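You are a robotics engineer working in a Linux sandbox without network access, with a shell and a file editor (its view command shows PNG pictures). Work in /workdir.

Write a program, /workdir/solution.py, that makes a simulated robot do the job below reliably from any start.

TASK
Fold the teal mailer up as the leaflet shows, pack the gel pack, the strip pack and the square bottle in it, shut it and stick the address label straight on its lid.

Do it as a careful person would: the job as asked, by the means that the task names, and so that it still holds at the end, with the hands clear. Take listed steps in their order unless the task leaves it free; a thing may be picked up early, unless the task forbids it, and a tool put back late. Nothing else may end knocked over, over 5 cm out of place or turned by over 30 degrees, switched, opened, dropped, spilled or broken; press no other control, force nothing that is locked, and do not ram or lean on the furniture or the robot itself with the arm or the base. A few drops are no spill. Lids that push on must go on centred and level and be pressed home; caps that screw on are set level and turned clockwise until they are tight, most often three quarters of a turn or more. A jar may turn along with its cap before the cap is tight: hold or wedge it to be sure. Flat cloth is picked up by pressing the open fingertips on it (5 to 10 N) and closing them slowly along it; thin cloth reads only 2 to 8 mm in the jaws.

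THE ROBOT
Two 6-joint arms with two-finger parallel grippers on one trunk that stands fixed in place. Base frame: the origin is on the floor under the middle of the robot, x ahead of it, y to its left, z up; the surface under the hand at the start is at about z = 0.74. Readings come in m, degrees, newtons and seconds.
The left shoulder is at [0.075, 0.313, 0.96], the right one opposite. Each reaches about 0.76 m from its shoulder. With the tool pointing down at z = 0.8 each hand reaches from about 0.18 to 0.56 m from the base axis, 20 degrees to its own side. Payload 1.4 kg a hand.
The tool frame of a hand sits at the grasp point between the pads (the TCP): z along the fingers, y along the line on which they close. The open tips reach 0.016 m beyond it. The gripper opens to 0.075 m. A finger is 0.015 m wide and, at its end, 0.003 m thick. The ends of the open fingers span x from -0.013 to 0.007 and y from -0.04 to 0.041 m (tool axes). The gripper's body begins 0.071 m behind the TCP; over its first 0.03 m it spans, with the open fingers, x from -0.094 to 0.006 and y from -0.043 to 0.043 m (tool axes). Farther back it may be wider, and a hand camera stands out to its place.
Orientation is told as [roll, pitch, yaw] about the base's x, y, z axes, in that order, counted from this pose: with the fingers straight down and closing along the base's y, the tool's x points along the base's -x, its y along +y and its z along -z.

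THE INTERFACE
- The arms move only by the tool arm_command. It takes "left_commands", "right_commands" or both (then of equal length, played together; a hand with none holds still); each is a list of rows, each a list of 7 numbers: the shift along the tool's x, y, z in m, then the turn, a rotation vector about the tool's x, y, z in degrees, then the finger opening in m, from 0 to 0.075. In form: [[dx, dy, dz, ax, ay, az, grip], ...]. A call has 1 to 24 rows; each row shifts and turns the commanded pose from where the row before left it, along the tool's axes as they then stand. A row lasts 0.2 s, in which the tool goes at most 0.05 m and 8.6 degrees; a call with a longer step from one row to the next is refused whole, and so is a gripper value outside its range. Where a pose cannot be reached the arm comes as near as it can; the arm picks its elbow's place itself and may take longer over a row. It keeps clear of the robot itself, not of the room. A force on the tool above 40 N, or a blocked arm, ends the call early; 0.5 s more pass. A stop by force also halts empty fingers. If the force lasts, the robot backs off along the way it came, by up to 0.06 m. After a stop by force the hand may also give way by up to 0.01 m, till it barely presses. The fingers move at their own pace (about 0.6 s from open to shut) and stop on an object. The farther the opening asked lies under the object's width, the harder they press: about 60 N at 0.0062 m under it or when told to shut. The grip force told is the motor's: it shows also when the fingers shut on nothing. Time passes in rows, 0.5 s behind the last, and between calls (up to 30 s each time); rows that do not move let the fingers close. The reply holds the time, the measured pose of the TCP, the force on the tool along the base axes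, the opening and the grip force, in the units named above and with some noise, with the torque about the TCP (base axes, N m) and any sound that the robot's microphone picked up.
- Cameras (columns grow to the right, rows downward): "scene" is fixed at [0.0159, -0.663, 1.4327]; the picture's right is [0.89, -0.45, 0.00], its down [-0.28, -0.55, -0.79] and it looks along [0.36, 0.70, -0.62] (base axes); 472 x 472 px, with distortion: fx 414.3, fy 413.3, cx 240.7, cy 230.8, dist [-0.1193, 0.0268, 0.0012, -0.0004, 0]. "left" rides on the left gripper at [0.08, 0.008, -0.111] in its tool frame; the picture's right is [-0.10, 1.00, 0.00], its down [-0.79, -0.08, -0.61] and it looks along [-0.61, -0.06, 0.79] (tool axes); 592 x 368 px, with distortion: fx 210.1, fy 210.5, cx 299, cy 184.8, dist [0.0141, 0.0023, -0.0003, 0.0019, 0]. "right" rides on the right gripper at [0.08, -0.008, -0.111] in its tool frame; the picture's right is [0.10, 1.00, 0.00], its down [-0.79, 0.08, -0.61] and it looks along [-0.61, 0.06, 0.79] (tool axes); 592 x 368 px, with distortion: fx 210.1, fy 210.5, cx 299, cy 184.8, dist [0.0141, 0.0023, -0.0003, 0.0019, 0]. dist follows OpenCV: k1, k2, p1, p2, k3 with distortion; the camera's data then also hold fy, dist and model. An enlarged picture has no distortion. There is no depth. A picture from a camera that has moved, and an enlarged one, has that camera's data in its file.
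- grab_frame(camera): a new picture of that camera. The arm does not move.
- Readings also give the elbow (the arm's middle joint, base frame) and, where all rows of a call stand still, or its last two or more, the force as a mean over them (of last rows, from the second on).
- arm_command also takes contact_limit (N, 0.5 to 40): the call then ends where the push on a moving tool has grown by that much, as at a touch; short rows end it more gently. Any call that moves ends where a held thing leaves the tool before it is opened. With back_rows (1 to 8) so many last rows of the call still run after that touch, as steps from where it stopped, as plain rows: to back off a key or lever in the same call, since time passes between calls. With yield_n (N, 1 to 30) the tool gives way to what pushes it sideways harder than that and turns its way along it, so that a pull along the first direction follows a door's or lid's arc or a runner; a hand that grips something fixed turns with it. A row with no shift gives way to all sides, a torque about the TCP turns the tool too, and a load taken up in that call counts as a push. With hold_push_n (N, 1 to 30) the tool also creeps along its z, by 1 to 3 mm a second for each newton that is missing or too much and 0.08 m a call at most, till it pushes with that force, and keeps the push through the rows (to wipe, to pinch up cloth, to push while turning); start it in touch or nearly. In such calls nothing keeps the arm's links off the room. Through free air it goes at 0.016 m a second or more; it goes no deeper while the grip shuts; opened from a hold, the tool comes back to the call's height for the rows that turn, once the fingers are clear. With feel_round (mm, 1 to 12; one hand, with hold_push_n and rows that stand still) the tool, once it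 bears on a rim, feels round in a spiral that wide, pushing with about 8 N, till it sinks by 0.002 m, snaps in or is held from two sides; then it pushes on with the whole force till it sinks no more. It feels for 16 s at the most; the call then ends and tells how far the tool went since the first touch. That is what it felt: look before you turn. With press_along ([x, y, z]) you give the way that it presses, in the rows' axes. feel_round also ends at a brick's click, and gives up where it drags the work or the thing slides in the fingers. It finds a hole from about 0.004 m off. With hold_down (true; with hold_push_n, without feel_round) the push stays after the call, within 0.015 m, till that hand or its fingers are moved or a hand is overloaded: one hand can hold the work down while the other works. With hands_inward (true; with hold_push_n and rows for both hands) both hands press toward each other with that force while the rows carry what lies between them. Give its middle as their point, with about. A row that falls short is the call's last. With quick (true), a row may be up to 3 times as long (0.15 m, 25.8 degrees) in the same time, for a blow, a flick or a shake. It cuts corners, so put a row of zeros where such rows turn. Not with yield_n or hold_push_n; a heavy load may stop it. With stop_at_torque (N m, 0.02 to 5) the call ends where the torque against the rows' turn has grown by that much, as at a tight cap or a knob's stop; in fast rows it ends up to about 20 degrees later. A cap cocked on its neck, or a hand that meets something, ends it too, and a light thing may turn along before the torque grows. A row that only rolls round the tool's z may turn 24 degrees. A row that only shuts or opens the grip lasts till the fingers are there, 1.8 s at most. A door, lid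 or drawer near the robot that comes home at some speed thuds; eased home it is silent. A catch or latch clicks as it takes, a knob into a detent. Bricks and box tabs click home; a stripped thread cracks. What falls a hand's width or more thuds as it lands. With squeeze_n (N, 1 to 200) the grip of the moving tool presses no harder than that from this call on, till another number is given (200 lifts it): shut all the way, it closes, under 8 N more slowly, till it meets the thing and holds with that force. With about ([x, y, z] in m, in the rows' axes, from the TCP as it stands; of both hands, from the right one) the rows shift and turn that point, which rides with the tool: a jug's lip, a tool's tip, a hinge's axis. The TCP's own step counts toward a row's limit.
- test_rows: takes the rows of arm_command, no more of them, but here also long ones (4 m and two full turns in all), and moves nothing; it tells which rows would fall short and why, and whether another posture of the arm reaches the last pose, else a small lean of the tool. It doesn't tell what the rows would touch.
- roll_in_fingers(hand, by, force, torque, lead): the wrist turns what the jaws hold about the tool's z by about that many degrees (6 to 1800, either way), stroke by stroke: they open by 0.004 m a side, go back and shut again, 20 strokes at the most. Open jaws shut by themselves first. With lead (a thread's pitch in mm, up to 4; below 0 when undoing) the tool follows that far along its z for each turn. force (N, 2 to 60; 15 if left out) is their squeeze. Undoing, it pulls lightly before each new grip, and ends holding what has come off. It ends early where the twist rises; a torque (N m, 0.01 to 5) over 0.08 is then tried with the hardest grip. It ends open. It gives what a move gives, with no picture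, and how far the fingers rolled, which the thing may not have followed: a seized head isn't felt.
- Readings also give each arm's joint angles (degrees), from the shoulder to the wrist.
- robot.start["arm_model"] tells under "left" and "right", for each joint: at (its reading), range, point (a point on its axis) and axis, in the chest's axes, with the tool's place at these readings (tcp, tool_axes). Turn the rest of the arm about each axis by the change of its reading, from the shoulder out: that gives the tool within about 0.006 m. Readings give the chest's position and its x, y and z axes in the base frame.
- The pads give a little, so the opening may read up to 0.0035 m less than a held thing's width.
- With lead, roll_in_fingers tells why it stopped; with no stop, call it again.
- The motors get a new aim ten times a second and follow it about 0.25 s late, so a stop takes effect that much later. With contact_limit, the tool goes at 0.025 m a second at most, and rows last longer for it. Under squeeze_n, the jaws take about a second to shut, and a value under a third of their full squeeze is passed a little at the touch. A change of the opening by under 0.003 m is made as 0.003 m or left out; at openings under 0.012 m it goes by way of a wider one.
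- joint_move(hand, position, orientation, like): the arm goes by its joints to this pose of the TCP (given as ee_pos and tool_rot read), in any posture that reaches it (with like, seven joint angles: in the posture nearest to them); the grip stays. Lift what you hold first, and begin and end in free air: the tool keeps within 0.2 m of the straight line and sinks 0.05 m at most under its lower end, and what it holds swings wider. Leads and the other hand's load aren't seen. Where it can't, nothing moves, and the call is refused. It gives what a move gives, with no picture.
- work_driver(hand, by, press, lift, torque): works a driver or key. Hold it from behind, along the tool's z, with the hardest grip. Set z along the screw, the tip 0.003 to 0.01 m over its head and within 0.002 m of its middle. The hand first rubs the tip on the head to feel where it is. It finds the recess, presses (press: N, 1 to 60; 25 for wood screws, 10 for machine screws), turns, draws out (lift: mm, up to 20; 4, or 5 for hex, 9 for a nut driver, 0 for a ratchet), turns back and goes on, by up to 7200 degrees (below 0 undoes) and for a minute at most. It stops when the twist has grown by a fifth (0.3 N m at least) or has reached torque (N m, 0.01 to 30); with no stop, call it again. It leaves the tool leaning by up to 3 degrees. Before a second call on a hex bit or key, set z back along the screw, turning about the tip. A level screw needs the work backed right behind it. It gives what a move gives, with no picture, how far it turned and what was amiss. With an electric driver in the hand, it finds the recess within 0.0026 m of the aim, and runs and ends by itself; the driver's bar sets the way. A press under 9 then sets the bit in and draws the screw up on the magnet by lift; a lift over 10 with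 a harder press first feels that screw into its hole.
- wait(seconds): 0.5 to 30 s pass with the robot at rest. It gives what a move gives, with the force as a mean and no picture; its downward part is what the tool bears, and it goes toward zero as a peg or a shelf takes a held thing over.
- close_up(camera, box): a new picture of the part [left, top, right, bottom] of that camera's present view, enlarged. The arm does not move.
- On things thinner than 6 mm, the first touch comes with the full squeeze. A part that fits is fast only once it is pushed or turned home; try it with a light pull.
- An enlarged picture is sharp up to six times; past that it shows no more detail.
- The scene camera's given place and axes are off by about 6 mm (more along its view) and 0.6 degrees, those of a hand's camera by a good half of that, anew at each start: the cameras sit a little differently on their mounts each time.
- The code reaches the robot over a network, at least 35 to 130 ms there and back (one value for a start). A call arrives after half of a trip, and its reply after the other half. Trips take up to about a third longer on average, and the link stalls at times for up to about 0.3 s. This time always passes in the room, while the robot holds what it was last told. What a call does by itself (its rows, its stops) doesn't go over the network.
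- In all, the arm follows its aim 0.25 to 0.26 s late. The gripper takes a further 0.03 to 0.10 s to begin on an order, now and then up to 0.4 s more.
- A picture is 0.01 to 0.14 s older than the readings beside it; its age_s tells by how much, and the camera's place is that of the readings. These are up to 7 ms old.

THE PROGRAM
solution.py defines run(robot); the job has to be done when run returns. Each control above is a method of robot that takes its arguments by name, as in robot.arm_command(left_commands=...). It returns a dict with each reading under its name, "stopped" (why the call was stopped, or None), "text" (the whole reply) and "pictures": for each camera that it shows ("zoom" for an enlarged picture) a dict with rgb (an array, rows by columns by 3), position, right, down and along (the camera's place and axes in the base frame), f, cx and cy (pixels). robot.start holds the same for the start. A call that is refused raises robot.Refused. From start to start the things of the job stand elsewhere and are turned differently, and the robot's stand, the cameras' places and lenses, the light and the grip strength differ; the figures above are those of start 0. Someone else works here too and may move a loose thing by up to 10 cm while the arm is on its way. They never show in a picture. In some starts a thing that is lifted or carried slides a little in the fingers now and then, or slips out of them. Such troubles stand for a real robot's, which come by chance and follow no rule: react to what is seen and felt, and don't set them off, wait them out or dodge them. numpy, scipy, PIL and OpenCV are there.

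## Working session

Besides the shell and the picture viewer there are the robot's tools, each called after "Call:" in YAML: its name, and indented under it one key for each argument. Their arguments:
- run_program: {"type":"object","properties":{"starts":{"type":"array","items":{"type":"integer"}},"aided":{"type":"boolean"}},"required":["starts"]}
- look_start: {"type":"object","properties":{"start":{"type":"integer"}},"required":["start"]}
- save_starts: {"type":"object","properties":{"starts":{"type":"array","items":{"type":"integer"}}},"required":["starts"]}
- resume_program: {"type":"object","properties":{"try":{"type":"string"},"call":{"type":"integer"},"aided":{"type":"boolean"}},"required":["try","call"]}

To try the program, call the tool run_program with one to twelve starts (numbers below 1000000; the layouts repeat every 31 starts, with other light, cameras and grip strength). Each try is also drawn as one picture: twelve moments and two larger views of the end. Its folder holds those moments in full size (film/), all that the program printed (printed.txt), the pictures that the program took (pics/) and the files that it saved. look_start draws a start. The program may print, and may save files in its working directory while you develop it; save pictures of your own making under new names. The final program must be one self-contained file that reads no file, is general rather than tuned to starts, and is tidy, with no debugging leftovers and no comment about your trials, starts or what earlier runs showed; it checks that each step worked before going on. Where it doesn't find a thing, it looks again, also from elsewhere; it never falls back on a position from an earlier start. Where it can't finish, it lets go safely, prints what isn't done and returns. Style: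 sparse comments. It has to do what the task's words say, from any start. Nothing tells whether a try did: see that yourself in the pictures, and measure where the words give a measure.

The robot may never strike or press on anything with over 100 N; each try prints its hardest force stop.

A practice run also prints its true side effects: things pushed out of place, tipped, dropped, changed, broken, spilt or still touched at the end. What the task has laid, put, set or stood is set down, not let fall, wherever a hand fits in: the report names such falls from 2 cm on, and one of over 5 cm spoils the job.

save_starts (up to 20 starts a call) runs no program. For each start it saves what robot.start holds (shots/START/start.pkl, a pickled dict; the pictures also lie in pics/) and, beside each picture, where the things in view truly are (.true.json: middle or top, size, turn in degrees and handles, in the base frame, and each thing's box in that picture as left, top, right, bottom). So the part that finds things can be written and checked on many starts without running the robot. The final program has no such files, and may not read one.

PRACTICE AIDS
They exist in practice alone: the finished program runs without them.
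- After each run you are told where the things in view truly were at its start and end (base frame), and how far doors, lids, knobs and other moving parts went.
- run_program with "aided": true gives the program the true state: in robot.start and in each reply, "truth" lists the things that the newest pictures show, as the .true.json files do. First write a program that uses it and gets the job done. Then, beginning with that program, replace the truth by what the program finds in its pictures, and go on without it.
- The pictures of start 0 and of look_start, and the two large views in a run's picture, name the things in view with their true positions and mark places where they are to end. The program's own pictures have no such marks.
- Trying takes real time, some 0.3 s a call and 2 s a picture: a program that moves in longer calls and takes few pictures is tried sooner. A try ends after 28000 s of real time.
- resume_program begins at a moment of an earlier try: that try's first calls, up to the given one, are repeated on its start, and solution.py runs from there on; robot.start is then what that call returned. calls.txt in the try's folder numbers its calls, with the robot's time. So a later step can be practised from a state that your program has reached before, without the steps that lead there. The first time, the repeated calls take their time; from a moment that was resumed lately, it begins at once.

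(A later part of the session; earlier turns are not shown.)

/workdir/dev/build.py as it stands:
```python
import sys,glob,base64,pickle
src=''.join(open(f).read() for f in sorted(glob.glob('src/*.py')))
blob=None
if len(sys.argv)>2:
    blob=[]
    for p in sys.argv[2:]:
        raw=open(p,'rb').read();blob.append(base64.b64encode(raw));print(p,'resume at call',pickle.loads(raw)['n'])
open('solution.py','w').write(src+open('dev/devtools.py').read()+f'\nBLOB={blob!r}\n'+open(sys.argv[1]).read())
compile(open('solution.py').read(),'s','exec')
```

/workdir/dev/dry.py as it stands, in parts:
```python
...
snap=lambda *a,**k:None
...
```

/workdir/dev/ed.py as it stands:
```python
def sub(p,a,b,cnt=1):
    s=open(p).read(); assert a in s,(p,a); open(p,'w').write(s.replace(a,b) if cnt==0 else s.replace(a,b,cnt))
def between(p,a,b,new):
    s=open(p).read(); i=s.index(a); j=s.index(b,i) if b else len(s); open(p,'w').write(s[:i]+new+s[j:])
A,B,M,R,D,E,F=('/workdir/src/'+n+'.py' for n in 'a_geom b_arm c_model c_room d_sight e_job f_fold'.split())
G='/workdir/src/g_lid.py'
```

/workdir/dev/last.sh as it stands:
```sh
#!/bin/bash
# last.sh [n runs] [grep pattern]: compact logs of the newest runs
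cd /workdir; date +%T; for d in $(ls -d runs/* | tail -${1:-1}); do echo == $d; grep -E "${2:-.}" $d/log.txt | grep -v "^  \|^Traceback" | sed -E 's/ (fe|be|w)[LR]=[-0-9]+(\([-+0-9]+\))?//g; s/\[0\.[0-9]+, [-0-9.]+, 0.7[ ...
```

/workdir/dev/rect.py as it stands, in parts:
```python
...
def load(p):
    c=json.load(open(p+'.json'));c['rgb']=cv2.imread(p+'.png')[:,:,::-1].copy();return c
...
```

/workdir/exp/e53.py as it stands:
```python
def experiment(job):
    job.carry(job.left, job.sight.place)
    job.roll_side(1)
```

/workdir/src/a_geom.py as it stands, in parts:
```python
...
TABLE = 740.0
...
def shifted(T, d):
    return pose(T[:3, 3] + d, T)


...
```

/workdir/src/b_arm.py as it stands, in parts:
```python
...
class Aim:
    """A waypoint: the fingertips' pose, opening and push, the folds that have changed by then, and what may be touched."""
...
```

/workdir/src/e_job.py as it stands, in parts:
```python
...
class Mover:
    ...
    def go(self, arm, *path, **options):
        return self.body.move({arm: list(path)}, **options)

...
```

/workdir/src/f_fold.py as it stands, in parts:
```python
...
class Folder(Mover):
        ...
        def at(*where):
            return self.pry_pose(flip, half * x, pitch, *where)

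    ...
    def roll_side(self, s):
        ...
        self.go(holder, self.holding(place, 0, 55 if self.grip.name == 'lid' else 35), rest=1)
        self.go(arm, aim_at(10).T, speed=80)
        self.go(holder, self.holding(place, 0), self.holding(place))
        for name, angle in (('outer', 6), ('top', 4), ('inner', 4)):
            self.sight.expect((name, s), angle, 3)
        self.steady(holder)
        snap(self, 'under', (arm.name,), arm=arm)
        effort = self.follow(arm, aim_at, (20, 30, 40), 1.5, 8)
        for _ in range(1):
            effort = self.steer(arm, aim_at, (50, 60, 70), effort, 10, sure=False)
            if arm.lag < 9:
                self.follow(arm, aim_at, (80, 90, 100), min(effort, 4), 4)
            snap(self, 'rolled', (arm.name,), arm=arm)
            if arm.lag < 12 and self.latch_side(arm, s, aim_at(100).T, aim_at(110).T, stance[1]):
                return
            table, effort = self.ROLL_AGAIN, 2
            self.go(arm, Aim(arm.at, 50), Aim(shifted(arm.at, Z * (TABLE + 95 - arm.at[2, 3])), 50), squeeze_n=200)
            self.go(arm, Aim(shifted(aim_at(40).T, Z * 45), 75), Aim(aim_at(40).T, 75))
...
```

```bash
cd /workdir && for s in 081_start5 081_start27 081_start14 081_start20 082_start5; do echo == $s; sed -n '/rolled/,/pressed/p' runs/$s/log.txt | head -14 | sed -E 's/ (fe|be|w)[LR]=[-0-9]+//g; s/\[0\.[0-9]+, [-0-9.]+, 0.7[0-9]+\] [-0-9.]+//; s/ +/ /g' | cut -c1-170; done; sed -n '/def latch_side/,/def take_side/p' runs/081_start5/solution.py 2>/dev/null | cut -c1-160; ls runs/081_start5 | head -30
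```

```text
== 081_start5
[265] rolled t0 iR=50 oR=89 tR=98 lid=2 front=88 back=89 | r at [82.6 -1.1 20.7] goal [87.5 -2.1 19. ] F [ 1. 1.1 -4.2] w 34.8
[269] shut t3 iR=111 oR=90 tR=69 lid=3 front=86 back=91 | r at [96.3 -7.4 31.1] goal [95. -2.1 38. ] F [ 1. -3.3 7.3] w 8.7
[274] slid t0 iR=111 oR=90 tR=69 lid=-1 front=86 back=91 | r at [ 95.3 -15.5 21.9] goal [ 96.4 -12.8 25.8] F [ 0.8 -2.3 -11.8] w 8.7
[278] press 3 0 r at [93.9 -3. 63.8] goal [93.3 0. 62. ] F [-0.1 2.6 -7.1] w 0.0
[279] press 7 0 r at [93.7 -3.6 62.8] goal [93.3 0. 62. ] F [ -0.1 2.4 -10.4] w 0.0
[280] press 11 0 r at [93.4 -4.6 61.4] goal [93.3 0. 62. ] F [ 0.1 2.2 -13.9] w 0.0
[281] press 15 0 r at [93.5 -6.3 59.5] goal [93.3 0. 62. ] F [ 0.2 2.1 -17.4] w 0.0
[283] pressed t0 iR=65 tR=52 oR=51 back=91 oL=1 | r at [94. -5.5 79.6] goal [93.3 -0. 82. ] F [ 0.4 -1.8 3.5] w 0.0
[295] rolled t1 iR=111 oR=88 tR=42 lid=3 front=90 back=88 oL=1 | r at [ 85.1 -10.6 10.9] goal [ 85.2 -10.1 11.1] F [-0. 0.3 -0.3] w 34.8
[299] shut t5 iR=122 oR=90 tR=57 lid=4 front=90 back=91 | r at [97.8 -8.5 31.1] goal [95. -2.1 38. ] F [-0.4 -1.6 5.2] w 8.2
[304] slid t4 iR=121 oR=90 tR=58 lid=3 front=90 back=91 | r at [ 97.3 -14.1 26.3] goal [ 97.9 -13. 27.7] F [ 0.1 -1. -13.7] w 8.3
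[308] press 3 0 r at [95.2 -0.8 63.3] goal [94.6 -0. 62. ] F [-0.4 2.8 -7.6] w 0.0
[309] press 7 0 r at [94.5 -1.7 62.3] goal [94.6 -0. 62. ] F [ -0.4 2.6 -11.2] w 0.0
[310] press 11 0 r at [94.2 -3.2 60.9] goal [94.6 -0. 62. ] F [ -0.2 2. -14.5] w 0.0
== 081_start27
[216] rolled t0 iR=55 oR=89 tR=98 lid=4 front=87 | r at [80.3 0.3 20.5] goal [87.5 -0.9 19. ] F [ 1.3 0.1 -2.7] w 34.5
[218] ! arm_command stopped in row 8 (right hand): the held thing left the tool; the comma []
[221] shut t3 iR=111 oR=90 tR=69 lid=8 front=86 | r at [93.8 -3.5 28.8] goal [95. -0.9 38. ] F [ 2.1 -2.6 6.4] w 8.6
[226] slid t0 iR=111 oR=90 tR=69 lid=6 front=86 | r at [94.2 -9.8 20.9] goal [94.2 -7.9 23.6] F [ 0.6 -0.5 -14.5] w 8.6
[230] press 3 0 r at [92.3 -0.5 63.9] goal [92.2 -0. 62. ] F [-0.2 1.1 -5. ] w 0.0
[231] press 7 0 r at [91.6 -1.1 63.1] goal [92.2 -0. 62. ] F [-0.3 1.6 -8.9] w 0.0
[232] press 11 0 r at [92.1 -2. 61.7] goal [92.2 -0. 62. ] F [ -0.2 2. -13.8] w 0.0
[233] press 15 0 r at [93.4 -3.5 60.2] goal [92.2 -0. 62. ] F [ 0.1 1.3 -16.8] w 0.0
[235] pressed t0 iR=65 tR=54 oR=51 lid=6 back=84 | r at [95. -1.8 77.4] goal [92.2 -0. 82. ] F [ 0.3 -1.5 3.6] w 0.0
[246] rolled t0 oR=89 iR=100 tR=65 lid=3 front=84 back=87 | r at [ 90.4 -13. 6.4] goal [87.5 -0.9 19. ] F [ 0.8 -0.4 -0.3] w 34.8
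[250] steer 50 1 [ 1.8 -0.4 -1.2] 0.0 [-0. 0. -0.1]
[251] steer 60 0 [1.3 0.8 0.3] 0.0 [-0. -0.2 0.3]
[253] steer 70 1 [-1. 2.7 2.8] 0.0 [-0.5 -0.1 0.4]
[256] follow 100 23.05 4.0 r at [75. -2.1 39. ] goal [87.5 -0.9 19. ] F [ -0.6 6.9 -13.5] w 50.4
== 081_start14
[218] rolled t0 iR=52 oR=90 tR=99 lid=2 front=88 back=89 | r at [81.7 -1.5 17.7] goal [87.5 0. 19. ] F [ 1.2 0.9 -3.4] w 34.6
[220] ! arm_command stopped in row 8 (right hand): the held thing left the tool; the comma []
[223] shut t0 iR=110 oR=90 tR=70 lid=3 front=86 back=88 | r at [95.1 -2.5 33. ] goal [95. 0. 38.] F [ 1. -2.1 5.4] w 8.6
[227] ! arm_command ['heard: click, click']
[228] slid t0 iR=99 oR=90 tR=81 lid=3 front=88 back=88 | r at [ 95.1 -17.4 14.4] goal [95.3 -8. 27.6] F [ 1.3 -3.3 -7.8] w 9.7
[233] pressed t0 tR=81 iR=98 oR=90 lid=3 back=88 | r at [93.4 -3.3 78.8] goal [92.7 -0. 82. ] F [ 0.3 -0.8 3.2] w 0.0
[300] rolled t0 iL=49 oL=89 tR=81 iR=99 tL=98 oR=90 front=89 | l at [-84. -1.8 22.5] goal [-87.5 -2.9 19. ] F [-0.7 0.7 -4.2] w 33.8
[302] ! arm_command stopped in row 8 (left hand): the held thing left the tool; the comman []
[305] shut t1 iL=108 oL=90 tL=73 tR=82 iR=98 oR=90 | l at [-96.8 -3.4 29.6] goal [-95. -2.9 38. ] F [-0.8 -4.2 8.4] w 8.6
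[309] ! arm_command ['heard: click, click']
[310] slid t0 iL=100 oL=90 tR=82 iR=99 oR=90 tL=80 | l at [-98.3 -13.1 14.4] goal [-98.4 -9.6 21.3] F [ -0.8 -1.7 -11.9] w 9.4
[315] pressed t0 tR=82 iR=99 oR=90 tL=80 iL=99 oL=90 | l at [-97. -2.8 80. ] goal [-96.6 -0. 82. ] F [-0.2 -0.8 2.4] w 0.0
== 081_start20
[230] rolled t0 iR=55 oR=89 tR=98 lid=1 front=87 back=91 | r at [80.3 1.7 19.9] goal [87.5 -2.5 19. ] F [ 1.6 -0.9 -0.5] w 34.7
[234] shut t2 iR=111 oR=90 tR=69 lid=3 front=86 back=91 | r at [92.6 -4. 34.1] goal [95. -2.5 38. ] F [ 1.7 -1.5 5.1] w 8.6
[237] ! arm_command ['heard: click, click']
[239] slid t0 iR=100 oR=90 tR=81 lid=1 front=88 back=91 | r at [ 95.2 -14.1 18. ] goal [93.9 -8.7 28. ] F [ 1.3 -2.4 -8.9] w 9.6
[244] pressed t0 tR=81 iR=98 oR=90 lid=1 back=91 | r at [90.1 1.7 84.7] goal [91. -0. 82.] F [-0.1 -0.6 1.4] w 0.0
[305] rolled t0 iL=50 oL=89 tR=81 iR=100 oR=90 tL=98 front=90 | l at [-81.6 -4.4 19. ] goal [-87.5 -4.9 19. ] F [-1.2 0.3 -3. ] w 35.0
[309] shut t1 iL=104 oL=90 tL=77 tR=81 iR=99 oR=90 | l at [-96.7 -8.6 32.5] goal [-95. -4.9 38. ] F [-0.7 -2. 5.4] w 8.8
[312] ! arm_command ['heard: click, click']
[314] slid t0 iL=100 oL=90 tR=81 iR=100 oR=90 tL=81 front=89 | l at [-97.9 -20.1 17.9] goal [-97.4 -14.7 24.8] F [ -0.9 -1.7 -12. ] w 9.4
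[319] pressed t0 tR=81 iR=100 oR=90 tL=81 iL=98 oL=90 | l at [-97.7 0.5 82.4] goal [-95.9 -0. 82. ] F [-0.4 -1.2 3. ] w 0.0
== 082_start5
[24] rolled t0 iR=51 oR=89 tR=98 lid=2 front=88 back=89 | r at [83.4 -4.9 20.4] goal [87.5 -3.9 19. ] F [ 1. 1. -3.6] w 34.7
[27] high t5 iR=98 oR=90 tR=74 lid=5 front=88 | 
[27] high 90,74,98 tilt 5 r at [93.8 -8.2 31.7] goal [95. -3.9 38. ] F [ 1.4 -3. 7.4] w 15.0 S 10.8 clicks 0
[28] ! arm_command stopped in row 2 (right hand): the held thing left the tool; the comma []
[30] down t4 iR=100 oR=89 tR=72 lid=6 front=88 | 
[30] down 89,72,100 tilt 4 r at [ 95.1 -10.5 30.4] goal [96.9 -9. 30.8] F [0.5 0.1 0.1] w 14.3 S 2.0 clicks 0
[32] push7 t0 iR=108 oR=90 tR=70 lid=6 front=88 back=85 | 
[32] push7 90,70,108 tilt 0 r at [ 95.8 -16.1 24. ] goal [ 95.1 -10.5 30.4] F [ 0.3 -0.3 -6. ] w 10.5 S 5.1 clicks 0
[34] push12 t0 iR=108 oR=90 tR=70 lid=6 front=88 back=85 | 
[34] push12 90,70,108 tilt 0 r at [ 96.4 -18.2 21.4] goal [ 95.8 -16.1 24. ] F [ 0. 0.5 -13.1] w 10.5 S 5.5 clicks 0
[36] push16 t0 iR=108 oR=90 tR=70 lid=6 front=88 back=85 | 
[36] push16 90,70,108 tilt 0 r at [ 96.5 -21. 15. ] goal [ 96.4 -18.2 21.4] F [ 0.6 -1.7 -13. ] w 10.7 S 6.7 clicks 0
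[38] open t0 iR=104 oR=90 tR=75 lid=6 front=87 back=85 | 
[38] open 90,75,104 tilt 0 r at [ 95.9 -18.2 17. ] goal [ 96.5 -21. 15. ] F [-0.6 1.7 -4.6] w 13.6 S 0.1 clicks 0
    def latch_side(self, arm, s, low, high, pitch):
        """Squeezes the double wall, rising so that its tabs ride over the floor, and works them into their slots."""
        clicks = self.body.clicks
        for _ in range(3):
            self.go(arm, Aim(low, 35))
            self.go(arm, Aim(high, 14), speed=14)
            self.go(arm, Aim(high, 0), rest=3)
            snap(self, 'shut', (arm.name,), arm=arm)
            if arm.width < 10.5:
                break
        else:
            return False
        self.go(arm, Aim(arm.at, 0), rest=3, squeeze_n=3.5)
        for push in (7, 12, 16):
            if arm.at[2, 3] > TABLE + 12:
                self.go(arm, Aim(arm.at, 0, -Z * push), rest=2)
        snap(self, 'slid', (arm.name,), arm=arm)
        self.go(arm, Aim(arm.at, 0), Aim(arm.at, 36), rest=2, squeeze_n=200)
        x = abs(apply(inv(self.sight.place), arm.at[:3, 3])[0]) - 2
        top = self.sight.place @ sided(s, pose((x, 0, 62), turn(X * pitch) @ turn(Z * 90) @ DOWN))
        self.go(arm, Aim(shifted(top, Z * 16), 36), Aim(shifted(top, Z * 16), 0), rest=2)
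        self.go(arm, shifted(top, Z * 5), top, speed=25)
        for push in (3, 7, 11, 15):
            if self.body.clicks < clicks + 2 and arm.at[2, 3] > TABLE + 50:
                self.go(arm, Aim(top, 0, -Z * push), rest=2)
                log('press', push, self.body.clicks - clicks, state(self, arm))
        self.go(arm, top, shifted(top, Z * 20))
        snap(self, 'pressed', (arm.name,), arm=arm)
        return self.body.clicks > clicks

    def take_side(self, s):
calls.txt
film
film.png
log.txt
pics
printed.txt
s166_over.jpg
s187_down.jpg
s189_held.jpg
s200_over.jpg
s218_ear.jpg
s221_ear.jpg
s230_ear.jpg
s233_ear.jpg
s237_pushed.jpg
s239_left.jpg
s250_under.jpg
s265_rolled.jpg
s269_shut.jpg
s274_slid.jpg
s283_pressed.jpg
s295_rolled.jpg
s299_shut.jpg
s304_slid.jpg
s313_pressed.jpg
s324_rolled.jpg
s337_rolled.jpg
shots_030_survey.pkl
shots_033_spot.pkl
shots_038_spot.pkl
```

```bash
cd /workdir && cat > /tmp/p.py <<'EOF'
exec(open('/workdir/dev/ed.py').read())
between(F,"        for squeeze in (6, 4, 8):","        self.go(arm, Aim(arm.at, 36), rest=1)","""        for squeeze in (24, 16, 35):
            self.go(arm, Aim(high, 14), speed=14, rest=1)
            snap(self, 'high', (arm.name,), arm=arm)
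            self.go(arm, Aim(shifted(high, -Z * 16), 14, -Z * 3), speed=30)
            snap(self, 'down', (arm.name,), arm=arm)
            self.go(arm, Aim(arm.goal, 0, -Z * 3), Aim(shifted(high, -Z * 24), 0, -Z * 6), speed=6, rest=2, squeeze_n=squeeze)
            snap(self, 'shut', (arm.name,), arm=arm)
            for push in (8, 14):
                if arm.at[2, 3] > TABLE + 11 and self.body.clicks < clicks + 2:
                    self.go(arm, Aim(arm.at, 0, -Z * push), rest=2, squeeze_n=3.5)
            snap(self, 'slid', (arm.name,), arm=arm)
            self.go(arm, Aim(arm.at, 14), rest=2, squeeze_n=200)
            snap(self, 'open', (arm.name,), arm=arm)
            if self.body.clicks > clicks:
                break
""")
EOF
python3 /tmp/p.py; python3 dev/build.py exp/e53.py runs/081_start{5,27,9}/state_ears1.pkl && python3 dev/dry.py exp/e53.py runs/081_start9/state_ears1.pkl | tail -5 | cut -c1-200
```

```text
runs/081_start5/state_ears1.pkl resume at call 239
runs/081_start27/state_ears1.pkl resume at call 192
runs/081_start9/state_ears1.pkl resume at call 217
plan rolling [-0. 30.] [38. 36. 75. 14.  4. 50.] 0.17 
robot time 35 cpu 0.4
```

Call:
resume_program:
  try: "081_start9"
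  call: 217
  aided: true

```text
start 9: the program ran to its end; ended at 453 s after 74 calls; force stops 0; side effects: wj mailer lid is still touched; wj mailer left dust is still touched; picture: runs/087_start9/film.png
truly, at the start (base frame, m): teal mailer middle [0.445, 0.014, 0.741], turned -60.0 degrees; gel pack middle [0.564, 0.258, 0.75], turned 93.0 degrees; teal mailer inside top [0.449, 0.016, 0.743], turned -60.0 degrees; strip pack middle [0.435, 0.327, 0.748], turned -3.0 degrees; square bottle middle [0.344, 0.281, 0.755], turned 99.0 degrees; address label middle [0.645, -0.225, 0.815], turned -93.0 degrees; teal mailer left inner wall middle [0.348, 0.179, 0.741], turned to -0.0 degrees (shut 90.0, open 0.0); teal mailer left wall top middle [0.364, 0.152, 0.741], turned to -0.0 degrees (shut 90.0, open 0.0); teal mailer left outer wall middle [0.381, 0.124, 0.741], turned to -0.0 degrees (shut 90.0, open 0.0); teal mailer left front ear middle [0.315, 0.075, 0.741], turned to -0.0 degrees (shut 90.0, open 0.0); teal mailer left back ear middle [0.456, 0.158, 0.742], turned to 0.0 degrees (shut 90.0, open 0.0); teal mailer left lid wing middle [0.533, 0.191, 0.741], turned to -0.0 degrees (shut 90.0, open 0.0); teal mailer front wall middle [0.374, -0.028, 0.741], turned to 0.0 degrees (shut 90.0, open 0.0); teal mailer back wall middle [0.517, 0.056, 0.741], turned to -0.0 degrees (shut 90.0, open 0.0); teal mailer lid middle [0.587, 0.097, 0.741], turned to -0.0 degrees (shut 90.0, open 0.0); teal mailer right front ear middle [0.435, -0.13, 0.741], turned to -0.0 degrees (shut 90.0, open 0.0)
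truly, at the end (base frame, m): teal mailer middle [0.372, 0.013, 0.742], turned -76.0 degrees; gel pack middle [0.509, 0.407, 0.748], turned 151.0 degrees; teal mailer inside top [0.376, 0.014, 0.743], turned -76.0 degrees; strip pack middle [0.483, 0.522, 0.748], turned 1.0 degrees; square bottle middle [0.348, 0.521, 0.755], turned 121.0 degrees; address label middle [0.645, -0.225, 0.815], turned -93.0 degrees; teal mailer left lid wing middle [0.399, 0.132, 0.852], turned to 0.2 degrees (shut 90.0, open 0.0); teal mailer right wall top middle [0.396, -0.079, 0.8], turned to 81.0 degrees (shut 90.0, open 0.0); teal mailer right inner wall middle [0.395, -0.075, 0.772], turned to 98.2 degrees (shut 90.0, open 0.0); teal mailer right outer wall middle [0.397, -0.082, 0.771], turned to 89.6 degrees (shut 90.0, open 0.0); teal mailer right lid wing middle [0.452, -0.078, 0.852], turned to 0.1 degrees (shut 90.0, open 0.0); teal mailer right front ear middle [0.365, -0.087, 0.77], turned to 89.5 degrees (shut 90.0, open 0.0); teal mailer right back ear middle [0.427, -0.071, 0.77], turned to 89.4 degrees (shut 90.0, open 0.0); teal mailer left back ear middle [0.397, 0.142, 0.769], turned to -0.8 degrees (shut 90.0, open 0.0); teal mailer lid middle [0.426, 0.027, 0.852], turned to 5.8 degrees (shut 90.0, open 0.0); teal mailer back wall middle [0.426, 0.027, 0.771], turned to 86.7 degrees (shut 90.0, open 0.0)
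truly, parts that move: teal mailer left inner wall turns from 90 (shut) to 0 (open) degrees: -0 at the start, -0 to -0 on the way, -0 at the end; teal mailer left wall top turns from 90 (shut) to 0 (open) degrees: -0 at the start, -0 to 0.1 on the way, 0.1 at the end; teal mailer left outer wall turns from 90 (shut) to 0 (open) degrees: -0 at the start, -0 to 0.7 on the way, 0.5 at the end; teal mailer left front ear turns from 90 (shut) to 0 (open) degrees: -0 at the start, -0 to -0 on the way, -0 at the end; teal mailer left back ear turns from 90 (shut) to 0 (open) degrees: 0 at the start, -0.8 to 0 on the way, -0.8 at the end; teal mailer left lid wing turns from 90 (shut) to 0 (open) degrees: -0 at the start, -0 to 0.2 on the way, 0.2 at the end; teal mailer front wall turns from 90 (shut) to 0 (open) degrees: 0 at the start, 0 to 92.5 on the way, 86.3 at the end; teal mailer back wall turns from 90 (shut) to 0 (open) degrees: -0 at the start, -0 to 89.5 on the way, 86.7 at the end
```

Call:
resume_program:
  try: "081_start5"
  call: 239
  aided: true

```text
start 5: the program ran to its end; ended at 487 s after 53 calls; force stops 0; side effects: wj mailer lid is still touched; wj mailer left dust is still touched; picture: runs/088_start5/film.png
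truly, at the start (base frame, m): teal mailer middle [0.388, -0.03, 0.741], turned -84.0 degrees; gel pack middle [0.594, 0.108, 0.751], turned 61.0 degrees; teal mailer inside top [0.392, -0.03, 0.743], turned -84.0 degrees; strip pack middle [0.484, 0.29, 0.748], turned 140.0 degrees; square bottle middle [0.401, 0.182, 0.758], turned -91.0 degrees; address label middle [0.555, -0.413, 0.815], turned -98.0 degrees; teal mailer right front ear middle [0.319, -0.157, 0.742], turned to -0.0 degrees (shut 90.0, open 0.0); teal mailer right outer wall middle [0.402, -0.157, 0.742], turned to -0.0 degrees (shut 90.0, open 0.0); teal mailer front wall middle [0.306, -0.039, 0.741], turned to 0.0 degrees (shut 90.0, open 0.0); teal mailer right wall top middle [0.405, -0.189, 0.742], turned to -0.0 degrees (shut 90.0, open 0.0); teal mailer right inner wall middle [0.408, -0.221, 0.742], turned to -0.0 degrees (shut 90.0, open 0.0); manifold lid middle [0.343, 0.674, 0.765], turned -90.0 degrees; teal mailer right back ear middle [0.482, -0.139, 0.741], turned to -0.0 degrees (shut 90.0, open 0.0); teal mailer back wall middle [0.471, -0.021, 0.741], turned to -0.0 degrees (shut 90.0, open 0.0); teal mailer left front ear middle [0.294, 0.079, 0.741], turned to -0.0 degrees (shut 90.0, open 0.0); teal mailer left outer wall middle [0.374, 0.097, 0.741], turned to -0.0 degrees (shut 90.0, open 0.0)
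truly, at the end (base frame, m): teal mailer middle [0.367, -0.004, 0.743], turned -74.0 degrees; gel pack middle [0.456, 0.382, 0.748], turned 0.0 degrees; teal mailer inside top [0.371, -0.002, 0.744], turned -74.0 degrees; strip pack middle [0.518, 0.472, 0.748], turned 151.0 degrees; address label middle [0.555, -0.413, 0.815], turned -98.0 degrees; teal mailer left lid wing middle [0.393, 0.117, 0.852], turned to 0.3 degrees (shut 90.0, open 0.0); teal mailer right wall top middle [0.395, -0.095, 0.801], turned to 79.8 degrees (shut 90.0, open 0.0); teal mailer right inner wall middle [0.394, -0.091, 0.773], turned to 99.3 degrees (shut 90.0, open 0.0); teal mailer right outer wall middle [0.396, -0.098, 0.772], turned to 89.6 degrees (shut 90.0, open 0.0); teal mailer right lid wing middle [0.454, -0.091, 0.852], turned to 0.3 degrees (shut 90.0, open 0.0); teal mailer right front ear middle [0.365, -0.104, 0.772], turned to 89.5 degrees (shut 90.0, open 0.0); teal mailer right back ear middle [0.425, -0.086, 0.771], turned to 89.5 degrees (shut 90.0, open 0.0); teal mailer left back ear middle [0.388, 0.126, 0.769], turned to -1.0 degrees (shut 90.0, open 0.0); teal mailer lid middle [0.423, 0.013, 0.852], turned to 4.3 degrees (shut 90.0, open 0.0); teal mailer back wall middle [0.421, 0.012, 0.771], turned to 86.8 degrees (shut 90.0, open 0.0); teal mailer left outer wall middle [0.331, 0.119, 0.743], turned to 0.8 degrees (shut 90.0, open 0.0)
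truly, parts that move: teal mailer right front ear turns from 90 (shut) to 0 (open) degrees: -0 at the start, -0 to 90.1 on the way, 89.5 at the end; teal mailer right outer wall turns from 90 (shut) to 0 (open) degrees: -0 at the start, -0 to 90.4 on the way, 89.6 at the end; teal mailer front wall turns from 90 (shut) to 0 (open) degrees: 0 at the start, 0 to 92.3 on the way, 87.7 at the end; teal mailer right wall top turns from 90 (shut) to 0 (open) degrees: -0 at the start, -0.2 to 98.4 on the way, 79.8 at the end; teal mailer right inner wall turns from 90 (shut) to 0 (open) degrees: -0 at the start, -0.1 to 108.1 on the way, 99.3 at the end; teal mailer right back ear turns from 90 (shut) to 0 (open) degrees: -0 at the start, -0 to 90.1 on the way, 89.5 at the end; teal mailer back wall turns from 90 (shut) to 0 (open) degrees: -0 at the start, -0 to 88.4 on the way, 86.8 at the end; teal mailer left front ear turns from 90 (shut) to 0 (open) degrees: -0 at the start, -21.2 to -0 on the way, -21.2 at the end
```

```bash
cd /workdir && W=150 dev/last.sh 2 "rolled|high|down|shut|slid|open|press|click|look"
```

```text
05:47:08
== runs/087_start9
[4] look 0.79 [0 0 0] err [7.9 0.2 -0 ] -1.2 lid=14(+1) front=92(-6) back=77(-1)
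[11] look 0.72 [0 0 0] err [7.1 -0.1 -0 ] -0.9 lid=12(-0) front=92(-6) back=80(+0) oR=6(-4) tR=4(+2)
[14] look 0.77 [0 0 0] err [7.1 -0.1 -0 ] -0.9 lid=9(-0) front=92(-6) back=85(+0) oR=5(-4) tR=4(+2)
[17] look 0.77 [0 0 0] err [7.3 -0.2 0 ] -1.9 lid=7(+0) front=92(-6) back=87(-0) oR=6(-4) tR=4(+2)
[20] look 0.75 [0 0 0] err [7.5 -0.2 0 ] -1.9 lid=5(+0) front=92(-6) back=90(-0) oR=6(-4) tR=4(+2)
[32] rolled t0 iR=50 oR=89 tR=98 lid=5 front=88 | r at [80.8 0.6 21.2] goal [87.5 -0.6 19 ] F [1.2 0.5 -3.1] w 35.0
[37] high t3 iR=102 oR=89 tR=72 lid=7 front=88 | r at [95.2 -6.5 31.2] goal [95 -0.6 38 ] F [1.4 -1.8 6 ] w 13.2
[39] down t0 iR=102 oR=89 tR=72 lid=6 front=88 | r at [94.8 -7.9 23.9] goal [95 -0.6 22 ] F [0.2 4.6 -9.4] w 13.2
[41] shut t0 iR=111 oR=90 tR=69 lid=6 front=86 | r at [96.5 -8.5 22.3] goal [95 -0.6 14 ] F [-0.8 7.8 -18.2] w 8.6
[44] slid t0 iR=111 oR=90 tR=69 lid=6 front=86 | r at [94.7 -11.7 21.2] goal [95.5 -9.2 22.8] F [0.3 1.4 -16.2] w 8.6
[46] open t0 iR=107 oR=90 tR=70 lid=6 front=86 | r at [95.8 -12.6 21.8] goal [94.7 -11.7 21.2] F [-0.1 0.9 -2.7] w 13.6
[48] high t0 tR=70 iR=107 oR=90 lid=6 front=86 | r at [95.4 -2 37.2] goal [95 -0.6 38 ] F [0.5 -0.4 2.2] w 13.6
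[50] down t0 oR=90 iR=107 tR=70 lid=6 front=86 | r at [95.9 -10.5 16.7] goal [95 -0.6 22 ] F [0.6 1.8 -4.9] w 13.6
[52] shut t0 oR=90 iR=109 tR=71 lid=6 front=86 | r at [96.8 -10.5 14.9] goal [95 -0.6 14 ] F [-0.1 4.9 -12.7] w 9.0
[55] slid t0 oR=90 iR=109 tR=72 lid=6 front=86 | r at [95.1 -14.1 13.2] goal [95.9 -11.3 14.7] F [0.4 1.4 -16.2] w 8.6
[57] open t0 oR=90 iR=104 tR=76 lid=6 front=86 back=86 | r at [96.4 -15.1 11.3] goal [95.1 -14.1 13.2] F [-0 0.3 -1.1] w 14.6
[59] high t0 tR=76 iR=103 oR=90 lid=6 front=86 | r at [95.3 -1.6 35.6] goal [95 -0.6 38 ] F [0.7 -1.6 4 ] w 14.6
[61] down t0 oR=90 iR=102 tR=77 lid=6 front=86 | r at [98.3 -11 13.4] goal [95 -0.6 22 ] F [0.2 0.9 -2.7] w 14.6
[63] shut t0 oR=90 iR=102 tR=78 lid=6 front=86 | r at [96 -12.4 11.3] goal [95 -0.6 14 ] F [0.1 3.8 -10.4] w 8.6
[66] slid t0 oR=90 iR=102 tR=78 lid=6 front=86 | r at [94.6 -16 9.1] goal [95.6 -13.3 11 ] F [0.1 1.1 -15.8] w 8.6
[68] open t0 oR=90 iR=101 tR=78 lid=6 front=86 back=86 | r at [95.7 -17.6 8 ] goal [94.6 -16 9.1] F [-0.2 0.7 -1.8] w 13.6
[72] ! arm_command ['heard: click, click']
[74] pressed t0 tR=81 iR=98 oR=90 lid=6 back=87 | r at [94.3 -2.5 78.7] goal [93.6 -0 82 ] F [0.3 -1.7 3.9] w 0.0
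== runs/088_start5
[4] look 0.84 [0 0 0] err [2.5 -8.5 0 ] -1.5 lid=4(+1) front=92(-8) back=86(-1)
[11] look 0.52 [0 0 0] err [4 -9.4 0 ] -1.3 lid=3(-3) front=92(-8) back=88(+3) oR=3(-2)
[27] rolled t0 iR=51 oR=89 tR=98 lid=3 front=88 back=87 | r at [84.1 -0.9 20.6] goal [87.5 -0 19 ] F [0.7 1.4 -4.3] w 36.0
[32] high t3 iR=102 oR=90 tR=72 lid=5 front=88 back=88 | r at [95.6 -7.6 31.1] goal [95 -0 38] F [0.9 -1.5 6.2] w 13.4
[34] down t0 iR=103 oR=90 tR=70 lid=5 front=88 back=86 | r at [97.1 -7.7 24.7] goal [95 -0 22] F [-0.8 6.3 -12.2] w 13.4
[36] shut t0 iR=108 oR=90 tR=72 lid=4 front=87 back=86 | r at [97.9 -8.3 22.6] goal [95 -0 14] F [-1.8 10.1 -22 ] w 8.7
[39] slid t0 iR=108 oR=90 tR=72 lid=4 front=87 back=86 | r at [97.3 -11.5 21.7] goal [97.5 -8.7 23.2] F [0.1 1.1 -15.8] w 8.7
[41] open t0 iR=104 oR=90 tR=75 lid=5 front=87 back=85 | r at [96.6 -13.8 20.9] goal [97.3 -11.5 21.7] F [-0.1 1.2 -2.4] w 14.6
[43] high t0 iR=102 tR=77 oR=90 lid=5 front=87 back=85 | r at [97.5 -6.2 33.5] goal [95 -0 38] F [-0.2 -1 3 ] w 14.6
[45] down t0 oR=90 iR=102 tR=78 lid=5 front=87 back=85 | r at [99.2 -14.5 11.2] goal [95 -0 22] F [-0.3 1.7 -3.5] w 14.6
[46] ! arm_command ['heard: click, click']
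[47] shut t0 oR=90 iR=101 tR=80 lid=4 front=87 back=86 | r at [99.1 -14.9 9.6] goal [95 -0 14] F [-0.5 4.9 -12.2] w 9.2
[48] slid t0 oR=90 iR=101 tR=80 lid=4 front=88 back=86 | r at [99.1 -14.9 9.6] goal [95 -0 14] F [-0.5 4.9 -12.2] w 9.2
[50] open t1 oR=90 iR=99 tR=80 lid=4 front=88 back=87 | r at [99.3 -15.6 10.5] goal [99.1 -14.9 9.6] F [-0.1 1 -2.1] w 14.3
[53] pressed t1 tR=80 iR=99 oR=90 lid=4 back=87 oL=1 | r at [96.6 0.7 82.2] goal [96.9 -0 82 ] F [0.7 -0.8 2.3] w 36.2
```

```bash
cd /workdir && cat > /tmp/p.py <<'EOF'
exec(open('/workdir/dev/ed.py').read())
sub(F,"for squeeze in (24, 16, 35):","for squeeze in (24, 16, 35, 20):")
sub(F,"""            snap(self, 'high', (arm.name,), arm=arm)
            self.go(arm, Aim(shifted(high, -Z * 16), 14, -Z * 3), speed=30)
            snap(self, 'down', (arm.name,), arm=arm)
""","""            self.go(arm, Aim(high, 17.5), Aim(shifted(high, -Z * 18), 17.5, -Z * 2), speed=30)
""")
sub(F,"""            snap(self, 'slid', (arm.name,), arm=arm)
""","")
sub(F,"""        for _ in range(1):
            effort = self.steer""","""        for _ in range(3):
            effort = self.steer""")
EOF
python3 /tmp/p.py; for s in 20 23; do echo == $s; sed -n '/SAVED tray/,$p' runs/081_start$s/log.txt | sed -E 's/ (fe|be|o|t|i|w)[LR]=[-0-9]+(\([-+0-9]+\))?//g; s/ +/ /g' | grep -v "^ \|Traceback" | cut -c1-190; done
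```

```text
== 20
[331] SAVED tray
[331] plan packing [180. 0.] [ 6. 51. 124. 13. 7. 50.] 0.0 
[333] find gel pack 1.0 at [510.9 468.4 0. ] off [3.9 5.4] 0.0
[335] picked gel pack 47.8 l at [-267.7 394.8 3.8] goal [-268.6 395.9 6. ] F [-0.2 0.2 -0. ] w 47.8
[338] look 0.47 [0. 0. 0.] err [ 5.4 6.2 -0. ] 0.2 front=89(+0) back=89(-1)
[345] over [0.374, 0.008, 0.741] -50.0 t0 lid=-1 front=89 back=89 | l at [-21.9 -10. 83.9] goal [-24. -5. 79.] F [-0.2 0.8 -2.5] w 47.7
[353] packed [0.374, 0.008, 0.741] -50.0 t0 lid=-1 front=89 back=89 | l at [-24.4 -4.8 93.5] goal [-24.6 -5. 94. ] F [0.5 0.4 1.5] w 55.7
[353] packed gel pack at [362.9 22.9 3. ] off [ 9.9 -2.1] 0.2
[354] plan packing [180. -4.] [ 17. 48. 137. 13. 10. 50.] 0.0 
[357] find strip pack 0.71 at [390. 514. 0.] off [1. 4.] 0.0
[359] picked strip pack 38.7 l at [-380.7 331.4 6.1] goal [-381.1 332.7 6. ] F [ 0.4 -0. -1.2] w 38.7
[362] look 0.51 [0. 0. 0.] err [ 5.4 6.5 -0. ] 0.4 front=89(-0) back=89(-1)
[369] over [0.374, 0.008, 0.741] -50.0 t0 lid=-1 front=89 back=89 | l at [-25.1 -9.4 99.7] goal [-26.4 -5. 96. ] F [-0.3 0.5 -2.5] w 35.0
[377] packed [0.374, 0.008, 0.741] -50.0 t0 lid=-1 front=89 back=89 | l at [-22.8 -3.8 110.8] goal [-20.4 -5. 110.8] F [0.6 0.2 2.3] w 44.0
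[377] packed strip pack at [361.8 24.6 20. ] off [ 9.8 -0.4] -0.6
[378] plan packing [180. 38.] [19. 39. 54. 9. 5. 50.] 0.04 
[381] find square bottle 0.9 at [398. 638. 0.] off [119. 123.] -22.0
[381] plan packing [180. 38.] [ 21. 39. 128. 9. 5. 50.] 0.04 
[383] find square bottle 0.73 at [403.4 643. 0. ] off [124.4 128. ] -38.6
[383] plan packing [180. 38.] [ 21. 39. 128. 9. 5. 50.] 0.04 
[385] find square bottle 0.66 at [398.2 643.6 0. ] off [119.2 128.6] -22.0
[385] plan packing [180. 38.] [ 21. 39. 128. 9. 5. 50.] 0.04 
[387] find square bottle 0.65 at [399.1 637.4 0. ] off [120.1 122.4] -13.0
[389] picked square bottle 52.3 l at [-473.6 426.5 14.1] goal [-474.8 423.1 11. ] F [-0.8 0.6 -2.1] w 52.3
<run_path>.Failure: the square bottle cannot be packed

[390] real 1222.7 cpu 58.15
== 23
[342] SAVED tray
[342] plan packing [180. -4.] [ 21. 48. 117. 13. 6. 50.] 0.0 
[344] find gel pack 1.0 at [327.1 513.8 0. ] off [-11.9 11.8] 1.6
[346] picked gel pack 47.8 l at [-419.1 283.5 5.2] goal [-419. 283. 6.] F [ 0.2 -0.1 -0.7] w 47.8
[349] look 0.62 [0. 0. 0.] err [-3.2 11.5 -0. ] 1.1 front=90(+1) back=89(-1)
[356] over [0.377, -0.011, 0.741] -51.0 t0 lid=1 front=90 back=90 | l at [-24.2 -6.8 79.8] goal [-24.4 -5. 79. ] F [-0.1 -0.1 -0.7] w 47.8
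[364] packed [0.378, -0.011, 0.741] -51.0 t0 front=90 back=90 | l at [-21. -5.4 91.6] goal [-18.4 -5. 93.8] F [0.5 0.3 3.3] w 55.7
[364] packed gel pack at [360.7 25.9 3. ] off [8.7 7.9] 1.1
[365] plan packing [ 0. -4.] [ 9. 48. 135. 13. 10. 50.] 0.0 
[367] find strip pack 0.92 at [494.4 512.8 0. ] off [-8.6 13.8] 0.6
[369] picked strip pack 35.3 l at [-311. 412.5 5.4] goal [-310.9 410.6 6. ] F [-0. -0. -0.6] w 35.3
[372] look 0.61 [0. 0. 0.] err [-3.3 9.2 -0. ] 1.4 front=90(+1) back=90(-2)
[379] over [0.378, -0.011, 0.741] -51.0 t0 front=90 back=90 | l at [-26.7 -4.9 98.2] goal [-26.4 -5. 96. ] F [-0.5 -0. -0.3] w 35.0
[387] packed [0.378, -0.011, 0.741] -51.0 t0 front=90 back=90 | l at [-21.7 -4.4 109.2] goal [-20.4 -5. 110.8] F [0.5 0.1 2.6] w 43.9
[387] packed strip pack at [362.5 13.9 20. ] off [7.5 7.9] 1.4
[388] plan packing [ 0. 39.] [19. 39. 74. 9. 5. 50.] 0.05 
[390] find square bottle 0.82 at [465.3 435.4 0. ] off [30.3 -6.6] -0.0
[390] plan packing [ 0. 39.] [ 19. 39. 114. 9. 5. 50.] 0.05 
[392] find square bottle 0.89 at [457.4 437.2 0. ] off [22.4 -4.8] 1.0
[394] picked square bottle 33.1 l at [-280.9 344.1 11.9] goal [-280.6 344. 11. ] F [ 1. 0.8 -1.8] w 33.1
[395] plan packing [ 0. 39.] [ 19. 39. 105. 9. 5. 50.] 0.05 
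[397] find square bottle 0.89 at [459.2 436.6 0. ] off [24.2 -4.4] -0.0
[399] picked square bottle 25.2 l at [-278.2 346.6 12.1] goal [-278.9 344.7 11. ] F [ 0.8 0.7 -1.6] w 25.2
[402] look 0.61 [0. 0. 0.] err [-3.3 9.5 -0. ] 1.4 front=90(+0) back=90(-2)
[409] over [0.378, -0.011, 0.741] -51.0 t0 front=90 back=90 | l at [46.6 10.4 85.9] goal [46. 9.8 84. ] F [ 0.2 0.7 -1.4] w 25.7
[410] ! arm_command stopped in row 4 (left hand): the held thing left the tool; the comman []
[417] packed [0.362, -0.031, 0.741] -53.0 t0 front=89 lid=-1 back=89 | l at [ 44.7 -44.1 76.6] goal [ 46. -43.2 80.5] F [-0.9 -0.8 1.5] w 37.9
[417] packed square bottle at [415.4 -35.5 3. ] off [37.4 46.5] -52.6
[419] find square bottle 0.0 at [415.4 -35.5 3. ] off [37.4 46.5] -52.6
[427] find square bottle 0.34 at [415.4 -35.5 3. ] off [37.4 46.5] -52.6
<run_path>.Failure: the square bottle is not to be seen

[427] real 1350.48 cpu 74.5
```

```bash
cd /workdir && ls runs/081_start20/shots_3* runs/081_start23/shots_3* | tr '\n' ' '; grep -E "square bottle" runs/081_start20/log.txt | head -5 | cut -c1-150;  grep -E "square bottle" runs/081_start23/log.txt | head -6| cut -c1-150; cat dev/lib.py; cat > /tmp/v.py <<'EOF'
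import pickle,cv2,sys,numpy as np
ims=[]
for f in sys.argv[1:]:
    d=pickle.load(open(f,'rb'))
    s=d['shots'][0]
    ims.append(cv2.imdecode(s['picture']['rgb'],1)[...,::-1])
while len(ims)%2: ims.append(ims[0]*0)
cv2.imwrite('pics/m.png',np.vstack([np.hstack(ims[i:i+2]) for i in range(0,len(ims),2)]))
EOF
rm -f pics/m.png; python3 /tmp/v.py runs/081_start20/shots_381_spot.pkl runs/081_start20/shots_383_spot.pkl runs/081_start23/shots_390_spot.pkl runs/081_start23/shots_392_spot.pkl runs/081_start23/shots_40?_over.pkl runs/081_start14/shots_4*_over.pkl
```

```text
runs/081_start20/shots_333_spot.pkl runs/081_start20/shots_343_over.pkl runs/081_start20/shots_352_packed.pkl runs/081_start20/shots_357_spot.pkl runs/081_start20/shots_367_over.pkl runs/081_start20/shots_376_packed.pkl runs/081_start20/shots_381_spot.pkl runs/081_start20/shots_383_spot.pkl runs/081_start20/shots_385_spot.pkl runs/081_start20/shots_387_spot.pkl runs/081_start23/shots_344_spot.pkl runs/081_start23/shots_354_over.pkl runs/081_start23/shots_363_packed.pkl runs/081_start23/shots_367_spot.pkl runs/081_start23/shots_377_over.pkl runs/081_start23/shots_386_packed.pkl runs/081_start23/shots_390_spot.pkl runs/081_start23/shots_392_spot.pkl runs/081_start23/shots_397_spot.pkl [30] find square bottle 0.95 at [323.2 125.9   0. ] off [10.2 -7.1] -2.0
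[44] find square bottle 0.98 at [325.4 120.6   0. ] off [ 12.4 -12.4] 0.6
[46] picked square bottle 33.9 l at [-249.3  119.9    9.9] goal [-250.   120.5   11. ] F [-0.3  0.3 -0.1] w 33.9
[49] find square bottle 0.99 at [323.8 122.1   0. ] off [ 11.8 -10.9] -1.0
[51] picked square bottle 30.1 l at [-253.4  117.9    9.4] goal [-252.2  120.    11. ] F [-0.3  0.2  0.8] w 30.1
[30] find square bottle 0.94 at [430.3 451.5   0. ] off [-4.7  9.5] 3.6
[390] find square bottle 0.82 at [465.3 435.4   0. ] off [30.3 -6.6] -0.0
[392] find square bottle 0.89 at [457.4 437.2   0. ] off [22.4 -4.8] 1.0
[394] picked square bottle 33.1 l at [-280.9  344.1   11.9] goal [-280.6  344.    11. ] F [ 1.   0.8 -1.8] w 33.1
[397] find square bottle 0.89 at [459.2 436.6   0. ] off [24.2 -4.4] -0.0
[399] picked square bottle 25.2 l at [-278.2  346.6   12.1] goal [-278.9  344.7   11. ] F [ 0.8  0.7 -1.6] w 25.2
import glob,pickle,sys
exec(''.join(open(f).read() for f in sorted(glob.glob('/workdir/src/*.py'))))
np.set_printoptions(precision=1,suppress=True,linewidth=200)
def offline(path):
    d=pickle.load(open(path,'rb'));st=pickle.load(open('/workdir/shots/0/start.pkl','rb'))
    job=Job(type('R',(),dict(start=st)))
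    vars(job).update({k: Pinch(*v[1:]) if isinstance(v, tuple) and v[:1] == ('Pinch',) else v for k, v in d['job'].items()}); vars(job.left).update(d['left']); vars(job.right).update(d['right'])
    job.sight.mount=d['mount'];job.sight.keep(d['x'],d['P']);return job
def log(*a): print(*[round(float(v),2) if isinstance(v,(float,np.floating)) else v for v in a])
def blank(x=450,y=0,yaw=-90,folds={}):
    job=Job(type('R',(),dict(start=pickle.load(open('/workdir/shots/0/start.pkl','rb')))))
    job.sight.expect_place(flat(x,y,yaw),1)
    for k,v in folds.items(): job.sight.expect(k,v,1)
    for a in (job.left,job.right): a.restart(job.rest_pose(a));a.read=a.wanted;a.grip=0
    return job
def layout(k):
    """A dry job on a layout, from the truth."""
    T=pickle.load(open('/workdir/dev/layouts.pkl','rb'))[k]; m=T['teal mailer']
    job=blank(m['centre'][0]*1000,m['centre'][1]*1000,m['yaw'])
    job.edge=200 if k in (4,7,8,17,18,20,21) else 250 if k in (0,5,22,23,24,27) else 350 if k in (6,12,14,15,28,29,30) else 300
    for n in SIZES: job.note_thing(n,flat(T[n]['centre'][0]*1000,T[n]['centre'][1]*1000,T[n]['yaw'],TABLE+75*(n==LABEL)))
    job.things['border']=np.vstack([block((job.edge+460,),range(-250,250,12),(TABLE,)),block(range(job.edge+30,700,12),(590,),(TABLE,))])
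    return job
```

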